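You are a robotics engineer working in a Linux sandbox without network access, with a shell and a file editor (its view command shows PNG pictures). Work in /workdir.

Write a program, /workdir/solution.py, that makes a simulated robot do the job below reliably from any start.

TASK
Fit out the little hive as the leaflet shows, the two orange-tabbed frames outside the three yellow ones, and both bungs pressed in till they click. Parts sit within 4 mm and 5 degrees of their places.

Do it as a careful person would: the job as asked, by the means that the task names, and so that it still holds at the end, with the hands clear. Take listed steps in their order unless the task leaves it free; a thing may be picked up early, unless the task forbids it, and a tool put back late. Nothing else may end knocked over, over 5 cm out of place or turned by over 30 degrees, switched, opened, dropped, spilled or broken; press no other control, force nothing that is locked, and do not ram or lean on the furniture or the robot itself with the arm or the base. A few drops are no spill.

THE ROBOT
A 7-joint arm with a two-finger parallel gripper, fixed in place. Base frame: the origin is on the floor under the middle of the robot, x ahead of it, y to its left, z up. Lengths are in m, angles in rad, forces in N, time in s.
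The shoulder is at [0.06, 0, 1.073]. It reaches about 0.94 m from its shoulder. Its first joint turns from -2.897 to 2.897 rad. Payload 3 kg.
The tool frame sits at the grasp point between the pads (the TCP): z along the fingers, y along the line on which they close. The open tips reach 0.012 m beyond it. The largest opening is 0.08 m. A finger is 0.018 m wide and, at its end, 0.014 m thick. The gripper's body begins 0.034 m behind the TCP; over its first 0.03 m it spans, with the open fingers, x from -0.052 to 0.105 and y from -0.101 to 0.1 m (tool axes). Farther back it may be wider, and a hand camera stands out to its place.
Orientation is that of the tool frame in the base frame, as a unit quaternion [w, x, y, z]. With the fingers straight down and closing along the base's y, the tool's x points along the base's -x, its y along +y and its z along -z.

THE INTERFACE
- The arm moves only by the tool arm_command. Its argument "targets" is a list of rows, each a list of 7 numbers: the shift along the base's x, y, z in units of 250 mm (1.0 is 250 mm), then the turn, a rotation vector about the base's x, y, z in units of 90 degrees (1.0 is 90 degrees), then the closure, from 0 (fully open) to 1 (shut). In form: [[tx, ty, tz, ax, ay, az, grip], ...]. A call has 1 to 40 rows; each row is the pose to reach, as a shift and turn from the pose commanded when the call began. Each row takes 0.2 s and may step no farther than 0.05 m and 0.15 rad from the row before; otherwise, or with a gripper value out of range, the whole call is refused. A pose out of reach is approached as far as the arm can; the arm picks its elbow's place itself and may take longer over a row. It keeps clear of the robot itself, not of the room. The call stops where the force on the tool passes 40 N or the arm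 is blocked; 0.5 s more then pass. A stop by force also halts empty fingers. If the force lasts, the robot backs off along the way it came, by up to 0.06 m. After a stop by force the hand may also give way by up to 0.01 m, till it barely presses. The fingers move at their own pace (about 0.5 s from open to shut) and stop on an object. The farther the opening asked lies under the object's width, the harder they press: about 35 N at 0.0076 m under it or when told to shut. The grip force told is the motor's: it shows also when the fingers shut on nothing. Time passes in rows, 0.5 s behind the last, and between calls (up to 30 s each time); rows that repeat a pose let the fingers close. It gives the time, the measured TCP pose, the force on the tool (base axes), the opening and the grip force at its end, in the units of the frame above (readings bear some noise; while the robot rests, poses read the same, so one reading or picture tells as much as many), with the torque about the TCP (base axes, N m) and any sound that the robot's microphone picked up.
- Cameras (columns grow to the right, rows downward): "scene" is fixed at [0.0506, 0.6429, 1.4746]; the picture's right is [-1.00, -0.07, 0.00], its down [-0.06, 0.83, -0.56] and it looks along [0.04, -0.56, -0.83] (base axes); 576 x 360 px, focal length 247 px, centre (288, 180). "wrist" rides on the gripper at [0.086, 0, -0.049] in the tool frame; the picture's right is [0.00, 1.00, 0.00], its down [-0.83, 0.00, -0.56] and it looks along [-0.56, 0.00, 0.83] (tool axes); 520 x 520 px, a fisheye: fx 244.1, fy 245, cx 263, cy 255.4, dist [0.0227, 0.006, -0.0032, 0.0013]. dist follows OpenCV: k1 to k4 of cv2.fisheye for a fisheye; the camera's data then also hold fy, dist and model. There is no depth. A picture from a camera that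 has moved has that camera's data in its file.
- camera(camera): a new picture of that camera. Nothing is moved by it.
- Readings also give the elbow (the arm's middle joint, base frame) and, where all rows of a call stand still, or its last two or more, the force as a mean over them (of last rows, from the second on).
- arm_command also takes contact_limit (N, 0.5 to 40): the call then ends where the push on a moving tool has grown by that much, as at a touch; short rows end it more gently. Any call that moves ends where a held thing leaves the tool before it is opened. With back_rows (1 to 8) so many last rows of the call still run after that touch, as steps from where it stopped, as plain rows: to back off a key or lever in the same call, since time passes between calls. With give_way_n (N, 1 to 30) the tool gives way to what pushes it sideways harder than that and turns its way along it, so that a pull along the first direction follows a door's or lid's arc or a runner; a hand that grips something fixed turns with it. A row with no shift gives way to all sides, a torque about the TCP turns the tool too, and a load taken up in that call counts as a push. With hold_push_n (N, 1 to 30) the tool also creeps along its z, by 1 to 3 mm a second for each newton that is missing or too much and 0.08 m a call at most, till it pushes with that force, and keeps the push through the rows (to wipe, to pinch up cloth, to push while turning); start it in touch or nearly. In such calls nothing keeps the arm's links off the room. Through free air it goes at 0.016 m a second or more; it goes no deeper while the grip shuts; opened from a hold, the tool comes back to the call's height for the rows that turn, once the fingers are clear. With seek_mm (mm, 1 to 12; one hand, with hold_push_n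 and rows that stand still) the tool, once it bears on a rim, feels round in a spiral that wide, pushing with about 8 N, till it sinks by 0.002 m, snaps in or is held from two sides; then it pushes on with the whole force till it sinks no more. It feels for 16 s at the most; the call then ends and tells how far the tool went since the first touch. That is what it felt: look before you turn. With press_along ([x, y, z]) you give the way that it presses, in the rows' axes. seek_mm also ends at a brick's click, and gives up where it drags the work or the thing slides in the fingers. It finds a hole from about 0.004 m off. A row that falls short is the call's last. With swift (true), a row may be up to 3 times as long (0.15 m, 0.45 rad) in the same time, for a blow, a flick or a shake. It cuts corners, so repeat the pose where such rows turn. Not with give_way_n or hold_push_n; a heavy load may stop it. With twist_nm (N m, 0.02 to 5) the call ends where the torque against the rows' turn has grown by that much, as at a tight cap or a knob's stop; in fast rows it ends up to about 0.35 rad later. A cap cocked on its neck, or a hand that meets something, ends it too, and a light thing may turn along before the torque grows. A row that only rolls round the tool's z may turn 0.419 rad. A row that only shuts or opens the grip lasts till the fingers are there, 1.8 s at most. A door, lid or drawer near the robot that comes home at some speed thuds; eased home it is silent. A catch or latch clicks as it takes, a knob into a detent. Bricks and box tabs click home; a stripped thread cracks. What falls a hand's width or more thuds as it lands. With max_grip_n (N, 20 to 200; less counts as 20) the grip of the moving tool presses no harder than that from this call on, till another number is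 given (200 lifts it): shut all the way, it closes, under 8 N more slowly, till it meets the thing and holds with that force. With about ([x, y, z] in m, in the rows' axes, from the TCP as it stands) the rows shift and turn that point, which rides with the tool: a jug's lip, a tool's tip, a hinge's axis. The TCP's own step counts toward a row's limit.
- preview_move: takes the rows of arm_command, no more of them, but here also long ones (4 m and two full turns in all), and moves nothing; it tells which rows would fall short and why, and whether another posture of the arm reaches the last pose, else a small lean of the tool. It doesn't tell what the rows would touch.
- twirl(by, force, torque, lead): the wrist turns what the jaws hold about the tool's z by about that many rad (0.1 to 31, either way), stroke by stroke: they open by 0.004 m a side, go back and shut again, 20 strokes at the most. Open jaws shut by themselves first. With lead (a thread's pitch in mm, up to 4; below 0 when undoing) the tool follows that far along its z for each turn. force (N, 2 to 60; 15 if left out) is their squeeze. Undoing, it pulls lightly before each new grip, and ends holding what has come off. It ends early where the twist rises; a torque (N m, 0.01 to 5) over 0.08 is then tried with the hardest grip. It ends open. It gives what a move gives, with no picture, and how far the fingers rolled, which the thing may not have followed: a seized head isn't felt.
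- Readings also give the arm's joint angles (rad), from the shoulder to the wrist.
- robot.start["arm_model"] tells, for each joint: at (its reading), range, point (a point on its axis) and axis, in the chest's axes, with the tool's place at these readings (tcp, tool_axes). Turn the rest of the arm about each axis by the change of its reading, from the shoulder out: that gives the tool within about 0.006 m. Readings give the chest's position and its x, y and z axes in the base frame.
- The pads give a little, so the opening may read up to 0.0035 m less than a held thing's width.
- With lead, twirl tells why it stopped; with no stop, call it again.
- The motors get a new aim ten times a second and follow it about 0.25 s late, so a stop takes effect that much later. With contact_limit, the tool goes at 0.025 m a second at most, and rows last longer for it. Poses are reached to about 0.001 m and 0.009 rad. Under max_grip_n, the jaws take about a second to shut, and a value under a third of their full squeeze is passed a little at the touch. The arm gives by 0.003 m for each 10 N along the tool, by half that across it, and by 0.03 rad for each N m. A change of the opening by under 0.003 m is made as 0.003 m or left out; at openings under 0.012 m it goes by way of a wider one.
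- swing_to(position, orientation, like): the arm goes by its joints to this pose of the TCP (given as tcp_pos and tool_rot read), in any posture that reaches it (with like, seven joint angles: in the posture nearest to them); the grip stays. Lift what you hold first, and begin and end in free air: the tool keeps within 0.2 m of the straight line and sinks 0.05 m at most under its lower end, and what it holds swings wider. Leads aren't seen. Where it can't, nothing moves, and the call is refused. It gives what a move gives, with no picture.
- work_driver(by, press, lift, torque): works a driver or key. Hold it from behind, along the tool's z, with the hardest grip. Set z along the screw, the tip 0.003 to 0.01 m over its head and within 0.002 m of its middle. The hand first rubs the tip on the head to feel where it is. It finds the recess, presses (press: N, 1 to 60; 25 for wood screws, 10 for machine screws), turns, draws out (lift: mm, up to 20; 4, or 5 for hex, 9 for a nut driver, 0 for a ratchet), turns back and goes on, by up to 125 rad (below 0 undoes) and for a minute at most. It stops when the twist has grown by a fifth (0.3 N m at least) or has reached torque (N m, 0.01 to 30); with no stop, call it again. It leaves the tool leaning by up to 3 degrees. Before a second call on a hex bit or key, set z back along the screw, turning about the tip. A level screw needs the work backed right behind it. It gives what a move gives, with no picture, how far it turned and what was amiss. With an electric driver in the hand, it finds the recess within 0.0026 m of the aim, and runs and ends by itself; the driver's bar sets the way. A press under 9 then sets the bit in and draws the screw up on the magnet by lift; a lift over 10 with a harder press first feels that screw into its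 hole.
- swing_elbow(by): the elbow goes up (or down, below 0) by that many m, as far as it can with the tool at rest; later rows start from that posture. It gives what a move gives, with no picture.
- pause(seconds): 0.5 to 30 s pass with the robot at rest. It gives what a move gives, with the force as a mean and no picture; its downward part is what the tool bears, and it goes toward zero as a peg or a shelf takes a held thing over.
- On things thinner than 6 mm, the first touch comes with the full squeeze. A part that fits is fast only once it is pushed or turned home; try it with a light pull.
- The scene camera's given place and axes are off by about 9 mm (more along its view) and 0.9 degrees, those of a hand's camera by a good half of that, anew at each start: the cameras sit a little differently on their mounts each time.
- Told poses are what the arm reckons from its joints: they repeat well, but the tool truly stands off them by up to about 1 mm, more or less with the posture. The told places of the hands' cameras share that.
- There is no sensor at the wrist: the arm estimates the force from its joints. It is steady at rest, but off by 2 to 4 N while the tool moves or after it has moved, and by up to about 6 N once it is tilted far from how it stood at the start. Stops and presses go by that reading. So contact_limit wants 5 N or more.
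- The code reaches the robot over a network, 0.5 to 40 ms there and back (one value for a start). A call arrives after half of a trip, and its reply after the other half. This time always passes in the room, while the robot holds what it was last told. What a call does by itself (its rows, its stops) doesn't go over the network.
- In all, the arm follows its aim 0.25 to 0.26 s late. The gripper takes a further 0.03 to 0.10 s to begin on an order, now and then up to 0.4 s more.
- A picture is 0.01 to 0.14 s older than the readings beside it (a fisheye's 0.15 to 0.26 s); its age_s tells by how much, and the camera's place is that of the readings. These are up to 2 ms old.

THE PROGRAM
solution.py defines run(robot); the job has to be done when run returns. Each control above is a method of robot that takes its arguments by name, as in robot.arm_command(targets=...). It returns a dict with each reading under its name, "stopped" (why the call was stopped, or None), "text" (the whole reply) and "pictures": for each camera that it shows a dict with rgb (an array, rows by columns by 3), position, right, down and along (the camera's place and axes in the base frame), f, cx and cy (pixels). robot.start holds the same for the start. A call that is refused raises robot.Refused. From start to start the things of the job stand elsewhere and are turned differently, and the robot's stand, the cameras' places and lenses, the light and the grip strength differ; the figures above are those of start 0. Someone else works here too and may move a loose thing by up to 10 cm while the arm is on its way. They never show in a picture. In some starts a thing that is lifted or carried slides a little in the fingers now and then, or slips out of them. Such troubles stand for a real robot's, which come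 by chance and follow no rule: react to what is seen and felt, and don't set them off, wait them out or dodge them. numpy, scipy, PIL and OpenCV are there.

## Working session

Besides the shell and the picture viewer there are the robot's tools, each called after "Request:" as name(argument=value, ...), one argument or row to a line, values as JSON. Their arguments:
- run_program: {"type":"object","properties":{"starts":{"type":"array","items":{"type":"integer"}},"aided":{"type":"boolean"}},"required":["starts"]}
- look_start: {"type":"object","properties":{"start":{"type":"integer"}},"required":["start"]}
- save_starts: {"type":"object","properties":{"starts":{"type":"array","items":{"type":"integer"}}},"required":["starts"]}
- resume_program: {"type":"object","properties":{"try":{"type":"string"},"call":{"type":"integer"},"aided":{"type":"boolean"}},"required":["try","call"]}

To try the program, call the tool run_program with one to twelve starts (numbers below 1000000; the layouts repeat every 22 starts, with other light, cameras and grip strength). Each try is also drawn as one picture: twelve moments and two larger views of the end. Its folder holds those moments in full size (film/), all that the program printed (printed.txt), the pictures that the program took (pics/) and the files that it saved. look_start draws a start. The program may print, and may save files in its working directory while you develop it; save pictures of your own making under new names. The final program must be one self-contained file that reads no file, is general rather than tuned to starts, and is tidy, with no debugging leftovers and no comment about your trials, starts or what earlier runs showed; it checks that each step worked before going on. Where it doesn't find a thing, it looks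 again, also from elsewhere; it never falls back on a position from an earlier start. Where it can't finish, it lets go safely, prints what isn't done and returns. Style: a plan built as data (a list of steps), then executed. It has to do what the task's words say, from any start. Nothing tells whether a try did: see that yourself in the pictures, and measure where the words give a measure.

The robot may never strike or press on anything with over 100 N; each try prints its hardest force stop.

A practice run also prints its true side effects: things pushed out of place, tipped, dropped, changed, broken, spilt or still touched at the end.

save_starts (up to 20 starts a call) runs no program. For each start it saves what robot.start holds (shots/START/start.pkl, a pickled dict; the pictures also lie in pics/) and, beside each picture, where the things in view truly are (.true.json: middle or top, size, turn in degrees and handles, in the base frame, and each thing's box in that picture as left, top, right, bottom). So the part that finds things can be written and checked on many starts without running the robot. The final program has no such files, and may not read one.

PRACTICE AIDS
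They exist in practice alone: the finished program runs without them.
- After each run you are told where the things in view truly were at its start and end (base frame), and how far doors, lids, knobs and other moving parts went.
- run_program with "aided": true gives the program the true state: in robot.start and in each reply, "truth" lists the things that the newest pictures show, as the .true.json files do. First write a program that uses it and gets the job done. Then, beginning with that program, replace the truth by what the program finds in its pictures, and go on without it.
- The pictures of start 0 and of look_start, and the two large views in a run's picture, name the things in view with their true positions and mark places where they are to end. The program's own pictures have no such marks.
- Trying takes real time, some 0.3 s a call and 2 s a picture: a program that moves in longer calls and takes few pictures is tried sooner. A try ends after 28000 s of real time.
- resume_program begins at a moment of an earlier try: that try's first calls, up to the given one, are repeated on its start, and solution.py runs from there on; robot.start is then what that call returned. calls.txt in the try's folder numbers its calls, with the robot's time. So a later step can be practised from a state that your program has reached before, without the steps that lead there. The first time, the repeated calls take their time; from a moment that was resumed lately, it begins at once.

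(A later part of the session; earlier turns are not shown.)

```bash
cd /workdir; cat src/h_job.py src/i_plan.py
```

```text
# ---------------------------------------------------------------- doing a step

ATTEMPTS = 14
INSERTIONS = 12
# What is tried in turn while a part meets something on its way in: shifts (mm) and a turn (degrees) at the seat.
NUDGES = [(0, 0, 0), (0, 0, 0), (0, 1.4, 0), (0, -1.4, 0), (-1.6, 0, 0), (1.6, 0, 0), (0, 0, 0.6), (0, 0, -0.6),
          (2, 2, 0), (-2, -2, 0), (2, -2, 0), (-2, 2, 0)]


def away_from_touch(shape, seat, tipping):
    """A part that meets a rim is tipped up on that side.  The level direction away from there, if the tipping shows."""
    axis = seat[:3, :3] @ rotvec(tipping)
    away = np.array([axis[1], -axis[0], 0])
    return unit(away) if np.ptp(apply(seat, shape.corners) @ away) > 3.6 * MM else None


class Job:
    """Takes, carries and fits the parts, and checks each of these."""

    def __init__(self, robot, plan):
        self.arm = Arm(robot)
        self.bench = Bench(self.arm)
        self.planner = Planner(self.bench)
        self.plan, self.done = plan, {}
        self.taken = self.way = self.origin = None

    def todo(self):
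        return [step for step in self.plan if step not in self.done]

    def base(self, step):
        return self.bench.named(step.base)[0]

    def do(self, step):
        """Carry out a step, unless earlier ones turn out to want doing again."""
        log("==", step.words, self.arm.reply["time_s"]) #DEV
        if step.covers and not self.review():
            return
        for _ in range(ATTEMPTS):
            thing, way = self.choose(step)
            log("  way", thing.name, way.final, way.drag, lean_of(thing.pose @ way.grip.pose) / DEG, lean_of(way.goal @ way.grip.pose) / DEG, way.grip.width / MM, way.opening / MM, way.goal[:3, 3] / MM, np.arccos(way.goal[2, 2].clip(-1, 1)) / DEG, way.grip in thing.kind.grips) #DEV
            try:
                self.bring(thing, way, step)
            except Trouble as trouble:
                print(f"{step.words}: {trouble}")
                log("  TROUBLE", trouble) #DEV
                self.recover(thing)
                if thing.name == step.part and not step.press and self.near_seat(thing, step):
                    self.check(thing, step)
            if step in self.done:
                return
        raise Trouble(f"no success in {ATTEMPTS} attempts")

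    def choose(self, step):
        """The next thing to move, and how.  The hive can only be moved until it is covered."""
        bench, todo = self.bench, self.todo()
        if not any(done.covers for done in self.done):
            way = self.planner.hive_move(todo if step.covers else [step], todo)
            if way:
                return bench.hive, way
        for look_again in (False, True):
            loose = [thing for thing in bench.named(step.part) if not thing.fitted]
            if not loose:
                loose = [Thing(step.part, bench.hive.pose)]
                bench.find_again(loose[0])
                bench.things += loose
            elif look_again:
                self.planner.failures.clear()
                thing = self.taken if self.taken in loose else loose[0]
                bench.find_again(thing)
                self.locate_neighbours(thing)
            ways = [(thing, way) for thing in loose for way in [self.planner.next_move(thing, step)] if way]
            if ways:
                return min(ways, key=lambda pair: (pair[0] is not self.taken, not pair[1].final, pair[1].cost))
        raise Trouble(f"there is no way to bring the {step.part} to its place")

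    def bring(self, thing, way, step):
        """Move the thing that way, unless a last look shows that the way has to be planned anew."""
        measured = way.final and step.blind
        if measured and not (self.measure(self.base(step)) and self.measure(thing)):
            return
        if not self.hover(thing, way, 3 * MM if measured else 0):
            return
        self.take(thing, way)
        if way.final:
            self.put_in(thing, way, step)
            if not self.check(thing, step):
                raise Trouble(f"the {thing.name} does not sit in its place")
        else:
            (self.drag if way.drag else self.put_down)(thing, way)
            self.locate(thing)

    def locate(self, thing):
        if not self.bench.confirm(thing, [self.bench.look_at(thing)]):
            self.bench.find_again(thing)

    def locate_neighbours(self, thing):
        """A thing that fell may have pushed others aside."""
        for other in self.bench.things:
            if other is not thing and other.kind.grips and not other.fitted \
                    and gap((thing.shape, thing.pose), (other.shape, other.pose), 50 * MM) < 50 * MM:
                try:
                    self.locate(other)
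                except Trouble as trouble:
                    print(trouble)

    def measure(self, thing):
        """Get the thing's pose as exactly as can be.  False if it had to be looked for."""
        if self.bench.confirm(thing, self.bench.look_around(thing), 2.5 * MM):
            return True
        self.bench.find_again(thing)
        return False

    def hover(self, thing, way, slack):
        """Go above the grip, and see whether the thing is still where the way was planned from."""
        arm, bench, planned = self.arm, self.bench, thing.pose
        arm.asked = way.opening
        over = bench.above(raised(thing.pose @ way.grip.pose, 50 * MM))
        bench.go_to(over)
        if not bench.confirm(thing, [bench.look()], slack=slack):
            self.locate(thing)
        if not thing.kind.same(planned, thing.pose, 8 * MM, 8 * DEG):
            return False
        thing.pose = thing.kind.nearest(thing.pose, planned)
        if apart(arm.tool, over)[0] > 5 * MM:
            bench.go_to(over)
        return True

    def take(self, thing, way):
        arm, bench, grip = self.arm, self.bench, way.grip
        tool = thing.pose @ grip.pose
        self.taken, self.way, self.origin = thing, way, thing.pose
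        arm.settle(raised(tool, arm.tool[2, 3] - tool[2, 3]))
        if arm.lower(tool, 25 * MM) > 3 * MM:
            log("   met at", off(tool, arm.tool), arm.reply["force"], arm.reply["wrist_torque"]) #DEV
            self.planner.failures.append(tool)
            raise Trouble(f"the hand met something on its way to the {thing.name}")
        arm.set_opening(0.0 if grip.square else grip.width - 2.5 * MM)
        log("   grip", arm.opening / MM, arm.reply["grip_force"], off(tool, arm.tool)) #DEV
        if not self.holds() or arm.opening > grip.width + 3 * MM:
            arm.set_opening(way.opening)
            self.planner.failures.append(tool)
            raise Trouble(f"the fingers missed the {thing.name}")
        bench.held, bench.in_hand = thing, inv(grip.pose)
        out = self.planner.way_out(thing, hand_parts(tool, grip.width))
        if out is not None:
            log("   out", out[:3, 3] / MM) #DEV
            arm.feel(out @ arm.tool, 15.0)
            self.must_hold()

    def carry_over(self, goal):
        """Bring the held thing straight above the goal, and look at it there."""
        self.bench.go_to(self.bench.above(raised(goal @ inv(self.bench.in_hand), 20 * MM)))
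        self.must_hold()
        return self.bench.look()

    def holds(self):
        return self.arm.opening > max(self.way.grip.width - 5 * MM, 1.2 * MM)

    def must_hold(self):
        if not self.holds():
            raise Trouble(f"the {self.bench.held.name} slipped out of the fingers")

    def sink(self, goal, gently, beyond):
        """Lower the held thing to the goal, and a little beyond if it isn't borne there.  Returns the height left."""
        arm, tool = self.arm, goal @ inv(self.bench.in_hand)
        arm.settle(raised(tool, arm.tool[2, 3] - tool[2, 3]))
        left = arm.lower(raised(tool, -beyond), gently + beyond) - beyond
        self.must_hold()
        return left

    def release(self):
        """Open as far as there is room, and rise."""
        arm, bench, thing = self.arm, self.bench, self.bench.held
        grip = Grip(inv(bench.in_hand), self.way.grip.width, 0)
        bench.moved(thing, arm.tool @ bench.in_hand)
        bench.held = None
        arm.set_opening(self.planner.opening(thing, thing.pose, grip, MARGINS[1:]) or grip.width + 2.5 * MM)
        arm.move(raised(arm.tool, 25 * MM), 0.01)
        self.rise()

    def rise(self):
        self.arm.move(self.bench.above(self.arm.tool), rest=2)

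    def put_down(self, thing, way):
        self.carry_over(way.goal)
        left = self.sink(way.goal, 15 * MM, 1.0 * MM)
        log("   put down", left / MM) #DEV
        if left > 6 * MM:
            raise Trouble(f"something is in the way of the {thing.name}")
        self.release()
        self.bench.moved(thing, way.rest)

    def drag(self, thing, way):
        arm, start, goal = self.arm, self.arm.tool, way.goal
        tool = goal @ inv(thing.pose) @ start
        distance, angle = apart(start, tool)
        count = int(max(distance / (4.5 * MM), angle / (1.5 * DEG))) + 1
        path = [between(thing.pose, goal, share) @ inv(thing.pose) @ start for share in np.arange(1, count + 1) / count]
        arm.run(path + [tool] * 2, contact_limit=22.0)
        log("   dragged", off(tool, arm.tool), arm.reply["force"], arm.opening / MM) #DEV
        self.bench.in_hand = inv(start) @ thing.pose
        self.release()

    def put_in(self, thing, way, step):
        bench = self.bench
        base = self.base(step)
        seat = inv(base.pose) @ way.goal
        fall = (seat - step.seat)[2, 3]
        self.arm.clicked = False
        nudges, nudge = iter(NUDGES), None
        for _ in range(INSERTIONS):
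            before = bench.in_hand
            view = self.carry_over(base.pose @ seat)
            away = None if nudge is None else away_from_touch(thing.shape, seat, inv(before) @ bench.in_hand)
            nudge = np.array(next(nudges), float) if away is None else nudge + 0.9 * away
            if not step.blind and not self.sight(base, view):
                continue
            goal = base.pose @ at(*nudge[:2], 0) @ seat @ turn(z=nudge[2] * DEG)
            if bench.room(hand_parts(goal @ inv(bench.in_hand), way.grip.width - 2 * MM), thing) < -2.5 * MM:
                raise Trouble(f"the {thing.name} has shifted too far in the fingers")
            free = step.entry - fall + 4 * MM
            if step.aside and self.sink(raised(goal, free) @ shift(y=-step.aside), 0, 0) > 3 * MM:
                continue
            left = self.sink(goal, free, 0.0 if fall > MM else 2 * MM)
            log("   left", nudge, left / MM, self.arm.reply["force"], self.arm.reply["wrist_torque"]) #DEV
            if step.blind and left > 3 * MM: keep = bench.in_hand; bench.look(); log("   goal", goal[:3, 3] / MM, heading(goal) / DEG); bench.in_hand = keep #DEV
            if step.press and left < 10 * MM:
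                self.arm.press()
                left = (self.arm.tool @ bench.in_hand - goal)[2, 3]
                log("   pressed", left / MM, self.arm.clicked) #DEV
            if left < step.home or step.press and self.arm.clicked:
                return self.release()
        raise Trouble(f"the {thing.name} does not go in")

    def sight(self, base, view):
        """Correct the pose of what takes the part.  False if it had to be looked for."""
        hive = self.bench.hive
        if any(self.bench.confirm(thing, [view], 3 * MM) for thing in dict.fromkeys([base, hive])):
            return True
        self.bench.find_again(hive)
        return False

    def near_seat(self, thing, step):
        return thing.kind.same(thing.pose, self.base(step).pose @ step.seat, 5 * MM, 6 * DEG)

    def sits(self, thing, step, views):
        """Whether the views show the thing in the step's seat."""
        kind = thing.kind
        seat = kind.nearest(self.base(step).pose @ step.seat, thing.pose)
        spread = np.array([1.5 * DEG, 1.5 * DEG, 1.5 * DEG * (not kind.round), 1.5 * MM, 1.5 * MM, 3 * MM])
        pose, share = fit(kind.shape, seat, views, seat @ shift(*kind.shape.middle), spread, self.bench.screens(thing))
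        log("   sits", thing.name, share, off(seat, pose)) #DEV
        sunk = np.clip((seat - pose)[2, 3], 0, 3 * MM)
        thing.pose = seat
        return share > 0.35 and kind.same(raised(pose, sunk), seat, 3.5 * MM, 4.5 * DEG)

    def check(self, thing, step):
        """See that the part sits in its place; if the first look doesn't show that, look from the best place."""
        bench, views = self.bench, []
        thing.pose = thing.kind.nearest(self.base(step).pose @ step.seat, thing.pose)
        for from_here in (not step.fall, False):
            views.append(bench.look() if from_here else bench.look_at(thing, upright=True, unlike=views))
            if not step.blind:
                bench.confirm(self.base(step), views, 2 * MM)
            if self.sits(thing, step, views):
                self.done[step], thing.fitted = thing, True
                return True
        return False

    def review(self):
        """Before the hive is covered: whether all its parts still sit.  The steps of the others are to do again."""
        bench, count = self.bench, len(self.done)
        views = bench.look_around(bench.hive)
        if not bench.confirm(bench.hive, views):
            bench.find_again(bench.hive)
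            views = bench.look_around(bench.hive)
        for step, thing in list(self.done.items()):
            if not self.sits(thing, step, views) and not self.check(thing, step):
                print(f"{step.words}: the {thing.name} has left its place")
                del self.done[step]
                thing.fitted = False
                bench.find_again(thing)
        return len(self.done) == count

    def let_go(self):
        """Put back what the hand still holds, and rise with open fingers."""
        arm, bench = self.arm, self.bench
        if bench.held and self.holds() and not self.way.drag:
            try:
                self.carry_over(self.origin)
                self.sink(self.origin, 0.1, 1.0 * MM)
            except Trouble as trouble:
                print(trouble)
        if bench.held and self.holds():
            self.release()
        elif bench.held:
            bench.moved(bench.held, arm.tool @ bench.in_hand)
            bench.held = None
        self.rise()
        arm.asked = 0.08

    def recover(self, thing):
        """After trouble: free the hand and find out where the thing is now."""
        self.let_go()
        self.bench.find_again(thing, [self.origin] if thing is self.taken else [])

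    def stand_clear(self):
        self.let_go()
        self.arm.move(raised(self.arm.tool, 50 * MM))


# ---------------------------------------------------------------- the job

@dataclass(eq=False)
class Step:
    """One part and its seat in the frame of the thing that takes it.

    entry: how high above its seat the part is free.  blind: the part hides its seat from the camera.
    lean: how far the hand may lean.  aside: how far the part keeps off the wall down to its entry.
    slant: how it leans on its way in.  fall: how far it may slide home by itself.  press: it has to click.
    home: how close to its seat it has to be felt.
    covers: it hides the parts that went in before.  at_need: looser figures, for when there is no way otherwise.
    """
    words: str
    part: str
    base: str
    seat: np.ndarray
    entry: float
    blind: bool = False
    lean: float = 21 * DEG
    aside: float = 0.0
    slant: float = 0.0
    fall: float = 0.0
    home: float = 3 * MM
    press: bool = False
    covers: bool = False
    at_need: dict = field(default_factory=dict)


LEANING = {"lean": 50 * DEG, "fall": 10 * MM}
PLAN = [
    Step("orange frame in slot 1", "orange frame", "hive", at(-93, 0, 26), 82 * MM, at_need=LEANING),
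    Step("orange frame in slot 5", "orange frame", "hive", at(23, 0, 26), 82 * MM, at_need=LEANING),
    Step("yellow frame in slot 2", "yellow frame", "hive", at(-64, 0, 26), 82 * MM, at_need=LEANING),
    Step("yellow frame in slot 3", "yellow frame", "hive", at(-35, 0, 26), 82 * MM, at_need=LEANING),
    Step("yellow frame in slot 4", "yellow frame", "hive", at(-6, 0, 26), 82 * MM, at_need=LEANING),
    Step("grid beside the frames", "grid", "hive", at(47.5, 0, 20), 88 * MM, at_need=LEANING),
    Step("feeder behind the grid", "feeder", "hive", at(82.4, 0, 68), 40 * MM),
    Step("float in the feeder", "float", "feeder", at(0, 0, 4), 38 * MM, home=10 * MM),
    Step("gate in front of the entrance", "gate", "hive", at(0, -70.3, 14), 39 * MM,
         lean=41 * DEG, aside=8 * MM, slant=2.5 * DEG, fall=20 * MM, at_need={"lean": 56 * DEG}),
    Step("crown board on the hive", "crown board", "hive", at(0, 0, 122), 12 * MM, blind=True, covers=True),
    Step("first bung pressed in", "bung", "crown board", at(-70, 0, 1), 10 * MM, press=True),
    Step("second bung pressed in", "bung", "crown board", at(70, 0, 1), 10 * MM, press=True),
    Step("roof on top", "roof", "hive", at(0, 0, 118), 38 * MM, blind=True, lean=41 * DEG),
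]


def run(robot):
    job = Job(robot, PLAN)
    try:
        job.bench.survey()
        for _ in range(2 * len(PLAN)):
            if job.todo():
                import pickle; pickle.dump(dict(things=[(t.name, t.pose, t.fitted) for t in job.bench.things], mount=job.bench.mount, table=job.bench.table, rgb=job.bench.table_rgb, ground=job.bench.ground, time=job.arm.reply["time_s"], asked=job.arm.asked, reach=job.arm.reach.__dict__), open(f"state{PLAN.index(job.todo()[0])}.pkl", "wb")) #DEV
                job.do(job.todo()[0])
    except Trouble as trouble:
        print(f"Stopped: {trouble}.")
    try:
        job.stand_clear()
    except Trouble as trouble:
        print(f"The hand could not stand clear: {trouble}.")
    print(f"Not done: {'; '.join(step.words for step in job.todo())}." if job.todo() else "The hive is fitted out.")
```

```bash
cd /workdir; cat src/a_geometry.py src/b_models.py
```

```text
"""Fit out the little hive as its leaflet shows.

The hand camera is calibrated on the spot, and every thing is found by fitting
a model of its edges to the pictures.  Grips are chosen by checking reach and
clearance against those models.  The job itself is the list PLAN near the end.
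"""
import copy
import itertools
from dataclasses import dataclass, field, replace
from functools import cached_property

import cv2
import numpy as np
from numpy.linalg import inv
from scipy.ndimage import distance_transform_cdt, gaussian_filter
from scipy.optimize import least_squares
from scipy.spatial import ConvexHull, cKDTree
from scipy.spatial.transform import Rotation

MM = 0.001
DEG = np.pi / 180
def log(*a): print(*[np.round(np.array(x, float), 2).tolist() if isinstance(x, (float, np.floating, np.ndarray)) else x for x in a], file=open("log.txt", "a"), flush=True) #DEV
def off(a, b): return np.r_[(inv(a) @ b)[:3, 3] / MM, rotvec(inv(a) @ b) / DEG].round(1) #DEV


# ---------------------------------------------------------------- poses

def shift(x=0.0, y=0.0, z=0.0):
    pose = np.eye(4)
    pose[:3, 3] = x, y, z
    return pose


def at(x, y, z):
    """A shift given in mm."""
    return shift(x * MM, y * MM, z * MM)


def turn(x=0.0, y=0.0, z=0.0):
    """The pose that turns by this rotation vector."""
    pose = np.eye(4)
    pose[:3, :3] = cv2.Rodrigues(np.array([x, y, z], float))[0]
    return pose


def apply(pose, points):
    return points @ pose[:3, :3].T + pose[:3, 3]


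def apply_each(poses, points):
    return points @ poses[:, :3, :3].transpose(0, 2, 1) + poses[:, None, :3, 3]


def rotvec(pose):
    return Rotation.from_matrix(pose[:3, :3]).as_rotvec()


def heading(pose, axis=0):
    return np.arctan2(pose[1, axis], pose[0, axis])


def wrap(angle):
    return (angle + np.pi) % (2 * np.pi) - np.pi


def unit(vectors):
    return vectors / (np.linalg.norm(vectors, axis=-1, keepdims=True) + 1e-12)


def turned_up(pose, up, about):
    """The pose, turned about a point of its own frame till a direction of that frame points straight up."""
    now, point = pose[:3, :3] @ up, apply(pose, about)
    axis = np.cross(now, (0, 0, 1))
    return shift(*point) @ turn(*(unit(axis) * np.arctan2(np.linalg.norm(axis), now[2]))) @ shift(*-point) @ pose


def apart(a, b):
    """Distance and angle between two poses."""
    return np.linalg.norm(a[:3, 3] - b[:3, 3]), np.linalg.norm(rotvec(inv(a) @ b))


# ---------------------------------------------------------------- shapes

def box(colour, x, y, z):
    """A convex piece.  Sizes are in mm; a single number is a half width."""
    spans = [(-s, s) if np.isscalar(s) else s for s in (x, y, z)]
    return colour, np.array(list(itertools.product(*spans)), float)


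def prism(colour, axis, span, outline):
    """An outline in the other two axes, drawn out along one axis."""
    return colour, np.array([np.insert(np.array(p, float), axis, s) for s in span for p in outline])


def rod(colour, *rings, x=0.0):
    """A round piece, given by its rings (radius, z)."""
    return colour, np.array([(x + r * np.cos(a), r * np.sin(a), z) for r, z in rings for a in np.arange(24) * 15 * DEG])


def mirrored(axis, *pieces):
    sign = np.where(np.arange(3) == axis, -1, 1)
    return [*pieces, *[(colour, corners * sign) for colour, corners in pieces]]


class Shape:
    """A rigid thing made of convex pieces, with points along its edges and on its faces."""

    def __init__(self, pieces, pitch=3.0):
        self.colours = np.array([colour for colour, _ in pieces])
        self.pieces = [corners * MM for _, corners in pieces]
        self.corners = np.vstack(self.pieces)
        self.low, self.high = self.corners.min(0), self.corners.max(0)
        self.middle = (self.low + self.high) / 2
        self.radius = np.linalg.norm(self.corners - self.middle, axis=1).max()
        hulls = [ConvexHull(corners) for corners in self.pieces]
        planes = [np.unique(hull.equations.round(7), axis=0) for hull in hulls]
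        self.planes = np.vstack(planes)
        self.first = np.cumsum([0] + [len(p) for p in planes[:-1]])
        self._sample_edges(hulls, pitch * MM)
        self._sample_faces(hulls, pitch * MM)
        self.balance = self.face.mean(0)

    def _sample_edges(self, hulls, pitch):
        rows = []
        for owner, hull in enumerate(hulls):
            for i, j in ((i, j) for i, near in enumerate(hull.neighbors) for j in near if j > i):
                one, two = hull.equations[i, :3], hull.equations[j, :3]
                if one @ two < 0.9999:
                    a, b = hull.points[np.intersect1d(hull.simplices[i], hull.simplices[j])]
                    count = max(1, round(np.linalg.norm(b - a) / pitch))
                    rows += [np.r_[a + (b - a) * (k + 0.5) / count, unit(b - a), one, two, owner]
                             for k in range(count)]
        rows = np.array(rows)
        points, one, two = rows[:, :3], rows[:, 6:9], rows[:, 9:12]
        own = self.colours[rows[:, 12].astype(int)]
        beyond = [self.colour_at(points + 0.15 * MM * way) for way in (one - two, two - one, one + two)]
        seam = ((beyond[0] == own) & (beyond[1] == "") | (beyond[1] == own) & (beyond[0] == "")) & (beyond[2] == "")
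        buried = (beyond[0] != "") & (beyond[1] != "") & (beyond[2] != "")
        keep = ~seam & ~buried
        self.edge, self.tangent, self.one, self.two = points[keep], rows[keep, 3:6], one[keep], two[keep]
        self.smooth = (self.one * self.two).sum(1) > 0.95
        self.outline = np.vstack([self.corners, self.edge])

    def _sample_faces(self, hulls, pitch):
        random = np.random.default_rng(0)
        points, normals, colours = [], [], []
        for colour, hull in zip(self.colours, hulls):
            for (a, b, c), plane in zip(hull.points[hull.simplices], hull.equations):
                area = np.linalg.norm(np.cross(b - a, c - a)) / 2
                weights = random.dirichlet((1.5, 1.5, 1.5), int(area / (1.6 * pitch) ** 2 + random.random()))
                points += list(weights @ (a, b, c))
                normals += [plane[:3]] * len(weights)
                colours += [colour] * len(weights)
        points, normals = np.array(points), np.array(normals)
        keep = self.distance(points + 0.15 * MM * normals) > 0
        self.face, self.normal, self.face_colour = points[keep], normals[keep], np.array(colours)[keep]

    def _gaps(self, points):
        return np.maximum.reduceat(points @ self.planes[:, :3].T + self.planes[:, 3], self.first, axis=-1)

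    def distance(self, points):
        """How far the points lie outside, at the least; below zero inside."""
        return self._gaps(points).min(-1)

    def colour_at(self, points):
        gaps = self._gaps(points)
        return np.where(gaps.min(1) < 0, self.colours[gaps.argmin(1)], "")

    def first_hit(self, eye, points, grow=-0.05 * MM):
        """The share of the way from the eye to each point that is free of the shape, and the piece that ends it."""
        rays = points - eye
        nearest = np.clip(rays @ (self.middle - eye) / (rays * rays).sum(1), 0, 1)
        close = np.linalg.norm(eye + nearest[:, None] * rays - self.middle, axis=1) < self.radius + grow + MM
        share, piece = np.ones(len(points)), np.zeros(len(points), int)
        if close.any():
            outside = (self.planes[:, :3] @ eye + self.planes[:, 3] - grow).astype(np.float32)
            rate = (rays[close] @ self.planes[:, :3].T + 1e-12).astype(np.float32)
            crossing = -outside / rate
            enters = np.maximum(np.maximum.reduceat(np.where(rate < 0, crossing, 0), self.first, axis=1), 0)
            leaves = np.minimum.reduceat(np.where(rate > 0, crossing, 1), self.first, axis=1)
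            enters[enters >= np.minimum(leaves, 1)] = 1
            share[close], piece[close] = enters.min(1), enters.argmin(1)
        return share, piece

    def hides(self, eye, points, grow=-0.05 * MM):
        """Which of the points can't be seen from the eye."""
        return self.first_hit(eye, points, grow)[0] < 1

    def shows_edges(self, eye):
        """Which of the edge points show as edges from the eye."""
        sight = unit(eye - self.edge)
        one, two = (sight * self.one).sum(1), (sight * self.two).sum(1)
        able = np.where(self.smooth, one * two <= 0, np.maximum(one, two) > 0.02)
        able &= np.abs((sight * self.tangent).sum(1)) < 0.97
        able[able] = ~self.hides(eye, self.edge[able] + 0.5 * MM * sight[able])
        return able


def gap(one, two, enough=15 * MM):
    """The clearance between two placed shapes, as far as it matters; below zero where they overlap."""
    (a, pose_a), (b, pose_b) = one, two
    least = enough
    if np.linalg.norm(apply(pose_a, a.middle) - apply(pose_b, b.middle)) < a.radius + b.radius + enough:
        b_in_a = inv(pose_a) @ pose_b
        corners = apply(b_in_a, b.corners)
        if (corners.min(0) < a.high + enough).all() and (corners.max(0) > a.low - enough).all():
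            for shape, points in ((a, apply(b_in_a, b.outline)), (b, apply(inv(b_in_a), a.corners))):
                points = points[((points > shape.low - enough) & (points < shape.high + enough)).all(1)]
                least = min(least, shape.distance(points).min(initial=enough))
    return least


def clearance(parts, others):
    return min([gap(part, other) for part in parts for other in others], default=1.0)


# ---------------------------------------------------------------- the hand and the kit

PALM = Shape([
    ("hand", np.array([(a * x, b * y, z) for x, y, z in ((18, 96, -34), (22, 101, -42), (32, 101, -106))
                       for a in (-1, 1) for b in (-1, 1)], float)),
    box("hand", (-53, -20), 18, (-82, -45.5)),
    prism("hand", 1, (-14, 14), [(86, -47), (106, -59), (122, -80), (104, -92), (28, -106), (25, -90)]),
    prism("hand", 2, (-150, -106), [(-48, 48), (20, 102), (48, 48), (48, -48), (-50, -85), (-85, -50)]),
    box("hand", 62, 62, (-270, -150))], pitch=6)
FINGER = Shape([
    box("hand", 9, (0, 14), (-6, 12)),
    prism("hand", 0, (-10.5, 10.5), [(3, -6), (14, -6), (26, -22), (26, -34), (3, -34)])], pitch=3)

SPACERS = ((-110, -104), (-82, -75), (-53, -46), (-24, -17), (5, 12), (34, 41), (55, 60), (106, 110))
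FRONT_PIECES = [box("wood", 45, (-102, -70), (2, 14)), box("white", (-93, -67), (-70.5, -70), (52, 80))]
HIVE_FRONT = Shape(FRONT_PIECES)
HIVE_BLOCK = Shape([box("blue", 123, 69, (0, 130))], pitch=20)
HIVE = Shape([
    box("wood", 124, 70, (0, 14)), *FRONT_PIECES,
    *mirrored(0, box("blue", (118, 124), 70, (14, 131)), box("wood", (110, 118), 64, (14, 122)),
              box("metal", (26.5, 33), (-75.5, -70), (14, 50)),
              box("metal", (20, 33), (-78.5, -75.5), (14, 46))),
    *mirrored(1, box("blue", 118, (64, 70), (14, 131)), box("wood", 110, (59, 64), (14, 122)),
              box("wood", 110, (50, 59), (14, 96)),
              *[prism("wood", 1, (50, 59), [(a, 96), (a, 101), ((a + b) / 2, 105.5), (b, 101), (b, 96)])
                for a, b in SPACERS])], pitch=4)
SLOTS = (-93, -64, -35, -6, 23, 47.5, 83)


def frame_shape(tab, wax, thickness):
    return Shape([box("wood", 10, 58, (69.3, 79.7)), box(tab, 4.5, 15, (79.7, 94)),
                  *mirrored(1, box("wood", 7, (39, 45), (0, 69.3))), box("wood", 4.6, 39, (0, 6)),
                  box(wax, thickness / 2, 39, (6, 69.3))])


GRID = Shape([box("grey", 6, 58, (75.3, 85.7)), box("grey", 4.5, 15, (85.7, 100)), box("stripes", 1.5, 47, (0, 75.3))])
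FEEDER = Shape([
    box("green", 19, 44, (0, 3)),
    *mirrored(0, box("green", (19, 21.8), 47, (0, 37.5))),
    *mirrored(1, box("green", 19, (44, 47), (0, 37.5)), box("green", 21.8, (47, 58), (27, 37.5)),
              box("green", 11.8, (44, 50), (37.5, 52)))])
FLOAT = Shape([box("cork", 16.2, 41.5, (0, 12)), rod("cork", (6, 10), (6, 44), (4, 46))], pitch=2.5)
GATE = Shape([
    box("gold", 25.3, (-4, 0), (10, 50)),
    *[box("gold", (x - 2.5, x + 2.5), (-4, 0), (0.7, 10)) for x in (-23, -11.5, 0, 11.5, 23)],
    box("gold", 7.5, (-24, -4), (36, 50)), box("gold", 7.5, (-24, -14), (50, 66))], pitch=2)
CROWN = Shape([box("pine", 117, 63, (0, 8)), rod("cork", (12, 6), (12, 26), (8.5, 29)),
               *[rod("hole", (11, 7.9), (11, 8.1), x=x) for x in (-70, 70)]], pitch=4)
BUNG = Shape([rod("cork", (8.8, 0), (10.3, 2), (10.3, 7)),
              rod("red", (15, 7), (15, 19.5), (14.7, 20.7), (14.1, 21.8), (13, 23))], pitch=2)
ROOF = Shape([
    *mirrored(0, box("blue", (126, 131), 76.5, (0, 30))), *mirrored(1, box("blue", 126, (71.5, 76.5), (0, 30))),
    prism("blue", 0, (-131, 131), [(-76.5, 30), (76.5, 30), (0, 51)]),
    *mirrored(1, prism("slate", 0, (-135, 135), [(0, 51.3), (0, 54.3), (84, 32.5), (84, 29.5)]),
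              prism("cork", 0, (-60, 60), [(0, 54.3), (0, 74), (7.7, 74), (7.7, 52.3)]))], pitch=3)
RACK = Shape([
    *mirrored(1, box("dark", 65, (120, 130), (0, 80))),
    *mirrored(0, box("dark", (51, 65), 120, (62, 80)), box("dark", (60, 65), 118, (80, 85.5)),
              *[box("dark", (51, 60), (y - 4, y + 4), (80, 85.5)) for y in range(-114, 115, 38)])], pitch=4)
HOLDER = Shape([box("dark", 16, 35, (0, 6)), *mirrored(0, box("dark", (2.75, 12), 35, (6, 26)))], pitch=2.5)


def hand_parts(tool, opening):
    return [(PALM, tool), (FINGER, tool @ shift(y=opening / 2)),
            (FINGER, tool @ turn(z=np.pi) @ shift(y=opening / 2))]


def grounded(shape, pose, level=0.0):
    """The pose, raised or lowered till the shape's lowest corner is on the level."""
    return shift(z=level - apply(pose, shape.corners)[:, 2].min()) @ pose


def resting(shape, x=0, y=0):
    """The pose in which the shape, turned by so many degrees, lies on the level z = 0 with its middle over the origin."""
    pose = turn(x * DEG, y * DEG)
    return grounded(shape, shift(*-apply(pose, shape.middle)) @ pose)


@dataclass(eq=False)
class Grip:
    """Where the tool is in a thing's frame, how wide the thing is there, and how little the grip is liked.

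    A grip that isn't square to the thing's faces will do for dragging only.
    """
    pose: np.ndarray
    width: float
    cost: float
    square: bool = True


def pinch(centre, azimuth, width, cost=0.0, backs=(0, 3), leans=range(-180, 180, 15)):
    """The grips that close on this spot along a level line: from all round that line, camera to either side."""
    line = at(*centre) @ turn(z=(azimuth - 90) * DEG)
    return [Grip(line @ turn(y=np.pi + lean * DEG) @ turn(z=side) @ shift(z=-back * MM), width * MM, cost + 0.06 * back)
            for lean in leans for side in (0, np.pi) for back in backs]


def roof_drags():
    """Grips on the roof's handle, rolled over its farther top edge.  They reach where square grips don't."""
    grips = []
    for x, side, roll, lean in itertools.product((0, -48, 48), (-1, 1), (0, 8, 15, 22, 30), range(-40, 41, 10)):
        bite = 14 - 0.28 * roll
        width = (16 + bite * np.sin(roll * DEG)) / np.cos(roll * DEG)
        tip = 9 * abs(np.sin(lean * DEG)) + 12 * np.cos(lean * DEG)
        edge = at(x, 8 * side, 74) @ turn(x=side * roll * DEG)
        grips += [Grip(edge @ grip.pose, grip.width, 0.5 + abs(x) / 150 + roll / 15, square=False)
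                  for grip in pinch((0, -side * width / 2, tip - bite), 90, width, 0, (0,), (lean,))]
    return grips


def odd_grips(shape, count=7000, most=450):
    """Grips on two opposite sides of any of the shape's pieces, from any side: for a thing that has fallen."""
    random = np.random.default_rng(4)
    pad = np.array([(x, 0, z) for x in np.linspace(-8, 8, 6) for z in np.linspace(-5, 11, 6)]) * MM
    grips = []
    for (colour, corners), axis in itertools.product(zip(shape.colours, shape.pieces), range(3)):
        low, high = corners.min(0), corners.max(0)
        width = high[axis] - low[axis]
        if not 5.5 * MM < width < 70 * MM or colour == "comb":
            continue
        line = np.eye(3)[axis] * random.choice([-1, 1], (count, 1))
        along = unit(np.cross(line, random.normal(size=(count, 3))))
        places = np.where(line, (low + high) / 2, random.uniform(low - 8 * MM, high + 8 * MM, (count, 3)))
        poses = np.tile(np.eye(4), (count, 1, 1))
        poses[:, :3] = np.stack([np.cross(line, along), line, along, places], -1)
        one, two = (shape.distance(apply_each(poses, pad + (0, side * (width / 2 - MM), 0))) < 0 for side in (-1, 1))
        bites = (one & two).mean(1)
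        fingers = np.vstack([apply(pose, finger.outline) for finger, pose in hand_parts(np.eye(4), width + 3 * MM)[1:]])
        fitting = (Grip(pose, width, 2 * max(0.6 - bite, 0) + np.linalg.norm(apply(inv(pose), shape.balance)[::2]) / 0.15)
                   for pose, bite in zip(poses, bites)
                   if bite > 0.2 and shape.distance(apply(pose, fingers)).min() > 0.5 * MM
                   and gap((PALM, pose), (shape, np.eye(4))) > 2 * MM)
        grips += itertools.islice(fitting, most)
    return grips


@dataclass
class Kind:
    """A sort of thing.

    colours: what it is told by.  lies: how it is turned when at rest, the handiest way first.  stowed: how it is kept.
    twins: the turns that leave it looking the same.  vague: a smaller slide in the fingers can't be told.
    """
    shape: Shape
    colours: tuple
    grips: list = field(default_factory=list)
    lies: tuple = ((0, 0),)
    stowed: list = field(default_factory=list)
    twins: list = field(default_factory=lambda: [np.eye(4), turn(z=np.pi)])
    round: bool = False
    vague: float = 0.0

    @cached_property
    def rests(self):
        return [resting(self.shape, *angles) for angles in self.lies]

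    @cached_property
    def all_grips(self):
        return self.grips + [replace(grip, cost=grip.cost + 0.5) for grip in odd_grips(self.shape)]

    @cached_property
    def landings(self):
        """The ways to set it down: (rest, tilted pose from which it drops into that rest, cost)."""
        landings = []
        for (rank, rest), twin in itertools.product(enumerate(self.rests), self.twins):
            if not any(np.allclose((rest @ twin)[2], other[2], atol=0.01) for other, _, _ in landings):
                landings.append((rest @ twin, rest @ twin, 0.2 * rank))
                for axis in np.array([(1, 0), (-1, 0), (0, 1), (0, -1)]) * DEG:
                    tilted = [grounded(self.shape, turn(*(axis * angle)) @ rest @ twin) for angle in range(0, 91, 5)]
                    rising = np.diff([apply(pose, self.shape.balance)[2] for pose in tilted]) > 0
                    safe = int(0.62 * np.argmin(np.r_[rising, False]))
                    landings += [(rest @ twin, tilted[k], 0.2 * rank + 0.3 + 0.1 * k) for k in range(2, safe + 1, 2)]
        return landings

    def same(self, a, b, distance, angle):
        """Whether two poses are alike, twins aside."""
        if np.linalg.norm(apply(a, self.shape.middle) - apply(b, self.shape.middle)) > distance:
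            return False
        if self.round:
            return a[:3, 2] @ b[:3, 2] > np.cos(angle)
        return apart(self.nearest(a, b), b)[1] < angle

    def nearest(self, pose, other):
        """The twin of the pose that is turned most like the other."""
        return max((pose @ twin for twin in self.twins), key=lambda twin: np.trace(twin[:3, :3].T @ other[:3, :3]))


def hanging_kind(shape, colours, lies):
    top = shape.high[2] / MM
    return Kind(shape, colours, pinch((0, 0, top - 1.3), 90, 30), lies, [at(0, 0, 104 - top)])


KINDS = {
    "hive": Kind(HIVE, ("blue",), [g for y in (-64.5, 64.5) for g in pinch((0, y, 120), 90, 11, 0, (0,), (-15, 0, 15))],
                 twins=[np.eye(4)]),
    "rack": Kind(RACK, ("dark",)),
    "holder": Kind(HOLDER, ("dark",)),
    "orange frame": hanging_kind(frame_shape("orange", "comb", 14), ("orange", "wood"), ((0, 0), (0, 87.5))),
    "yellow frame": hanging_kind(frame_shape("yellow", "sheet", 2), ("yellow", "wood"), ((0, 0), (0, 87.5))),
    "grid": hanging_kind(GRID, ("grey",), ((0, 86.6),)),
    "feeder": Kind(FEEDER, ("green",),
                   pinch((0, 45.5, 51), 0, 24) + pinch((0, -45.5, 51), 0, 24) + pinch((0, 0, 28), 0, 44),
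                   ((0, 0), (0, 90), (180, 0))),
    "float": Kind(FLOAT, ("cork",),
                  [g for azimuth in (0, 45, 90, 135) for g in pinch((0, 0, 39), azimuth, 12, 0.2 * (azimuth != 90), (0, 4, 9))],
                  ((0, 0), (0, 90), (0, 109))),
    "gate": Kind(GATE, ("gold",),
                 pinch((0, -19, 62), 0, 15, 0, (0, 3, 6), range(-60, 100, 5))
                 + pinch((0, -11, 61.5), 0, 15, 0.3, (0,), (-105, -90, -75))
                 + [g for z in (40, 30, 18) for g in pinch((0, -2, z), 0, 51, (40 - z) / 50, (0, 4))]
                 + [Grip(at(0, 0, 25) @ turn(x=-np.pi / 2) @ g.pose, g.width, g.cost) for g in pinch((0, 0, 0), 90, 50, 0.6)],
                 ((90, 0), (61, 0), (-90, 0)), twins=[np.eye(4)]),
    "crown board": Kind(CROWN, ("pine",),
                        [g for azimuth in (0, 45, 90, 135)
                         for g in pinch((0, 0, 22), azimuth, 24, 0.3 * (azimuth != 0), leans=range(-45, 46, 15))]),
    "bung": Kind(BUNG, ("red",),
                 [g for azimuth in range(0, 180, 10) for g in pinch((0, 0, 21.5), azimuth, 30, 0, (0, 2), range(-180, 180, 10))],
                 ((0, 0), (48.5, 0), (90, 0), (180, 0)), twins=[turn(z=a * DEG) for a in range(0, 360, 40)], round=True),
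    "roof": Kind(ROOF, ("slate", "cork"), pinch((0, 0, 68), 90, 16, 0, (0, 2), range(-40, 41, 10)) + roof_drags(),
                 vague=2.8 * MM),
}
```

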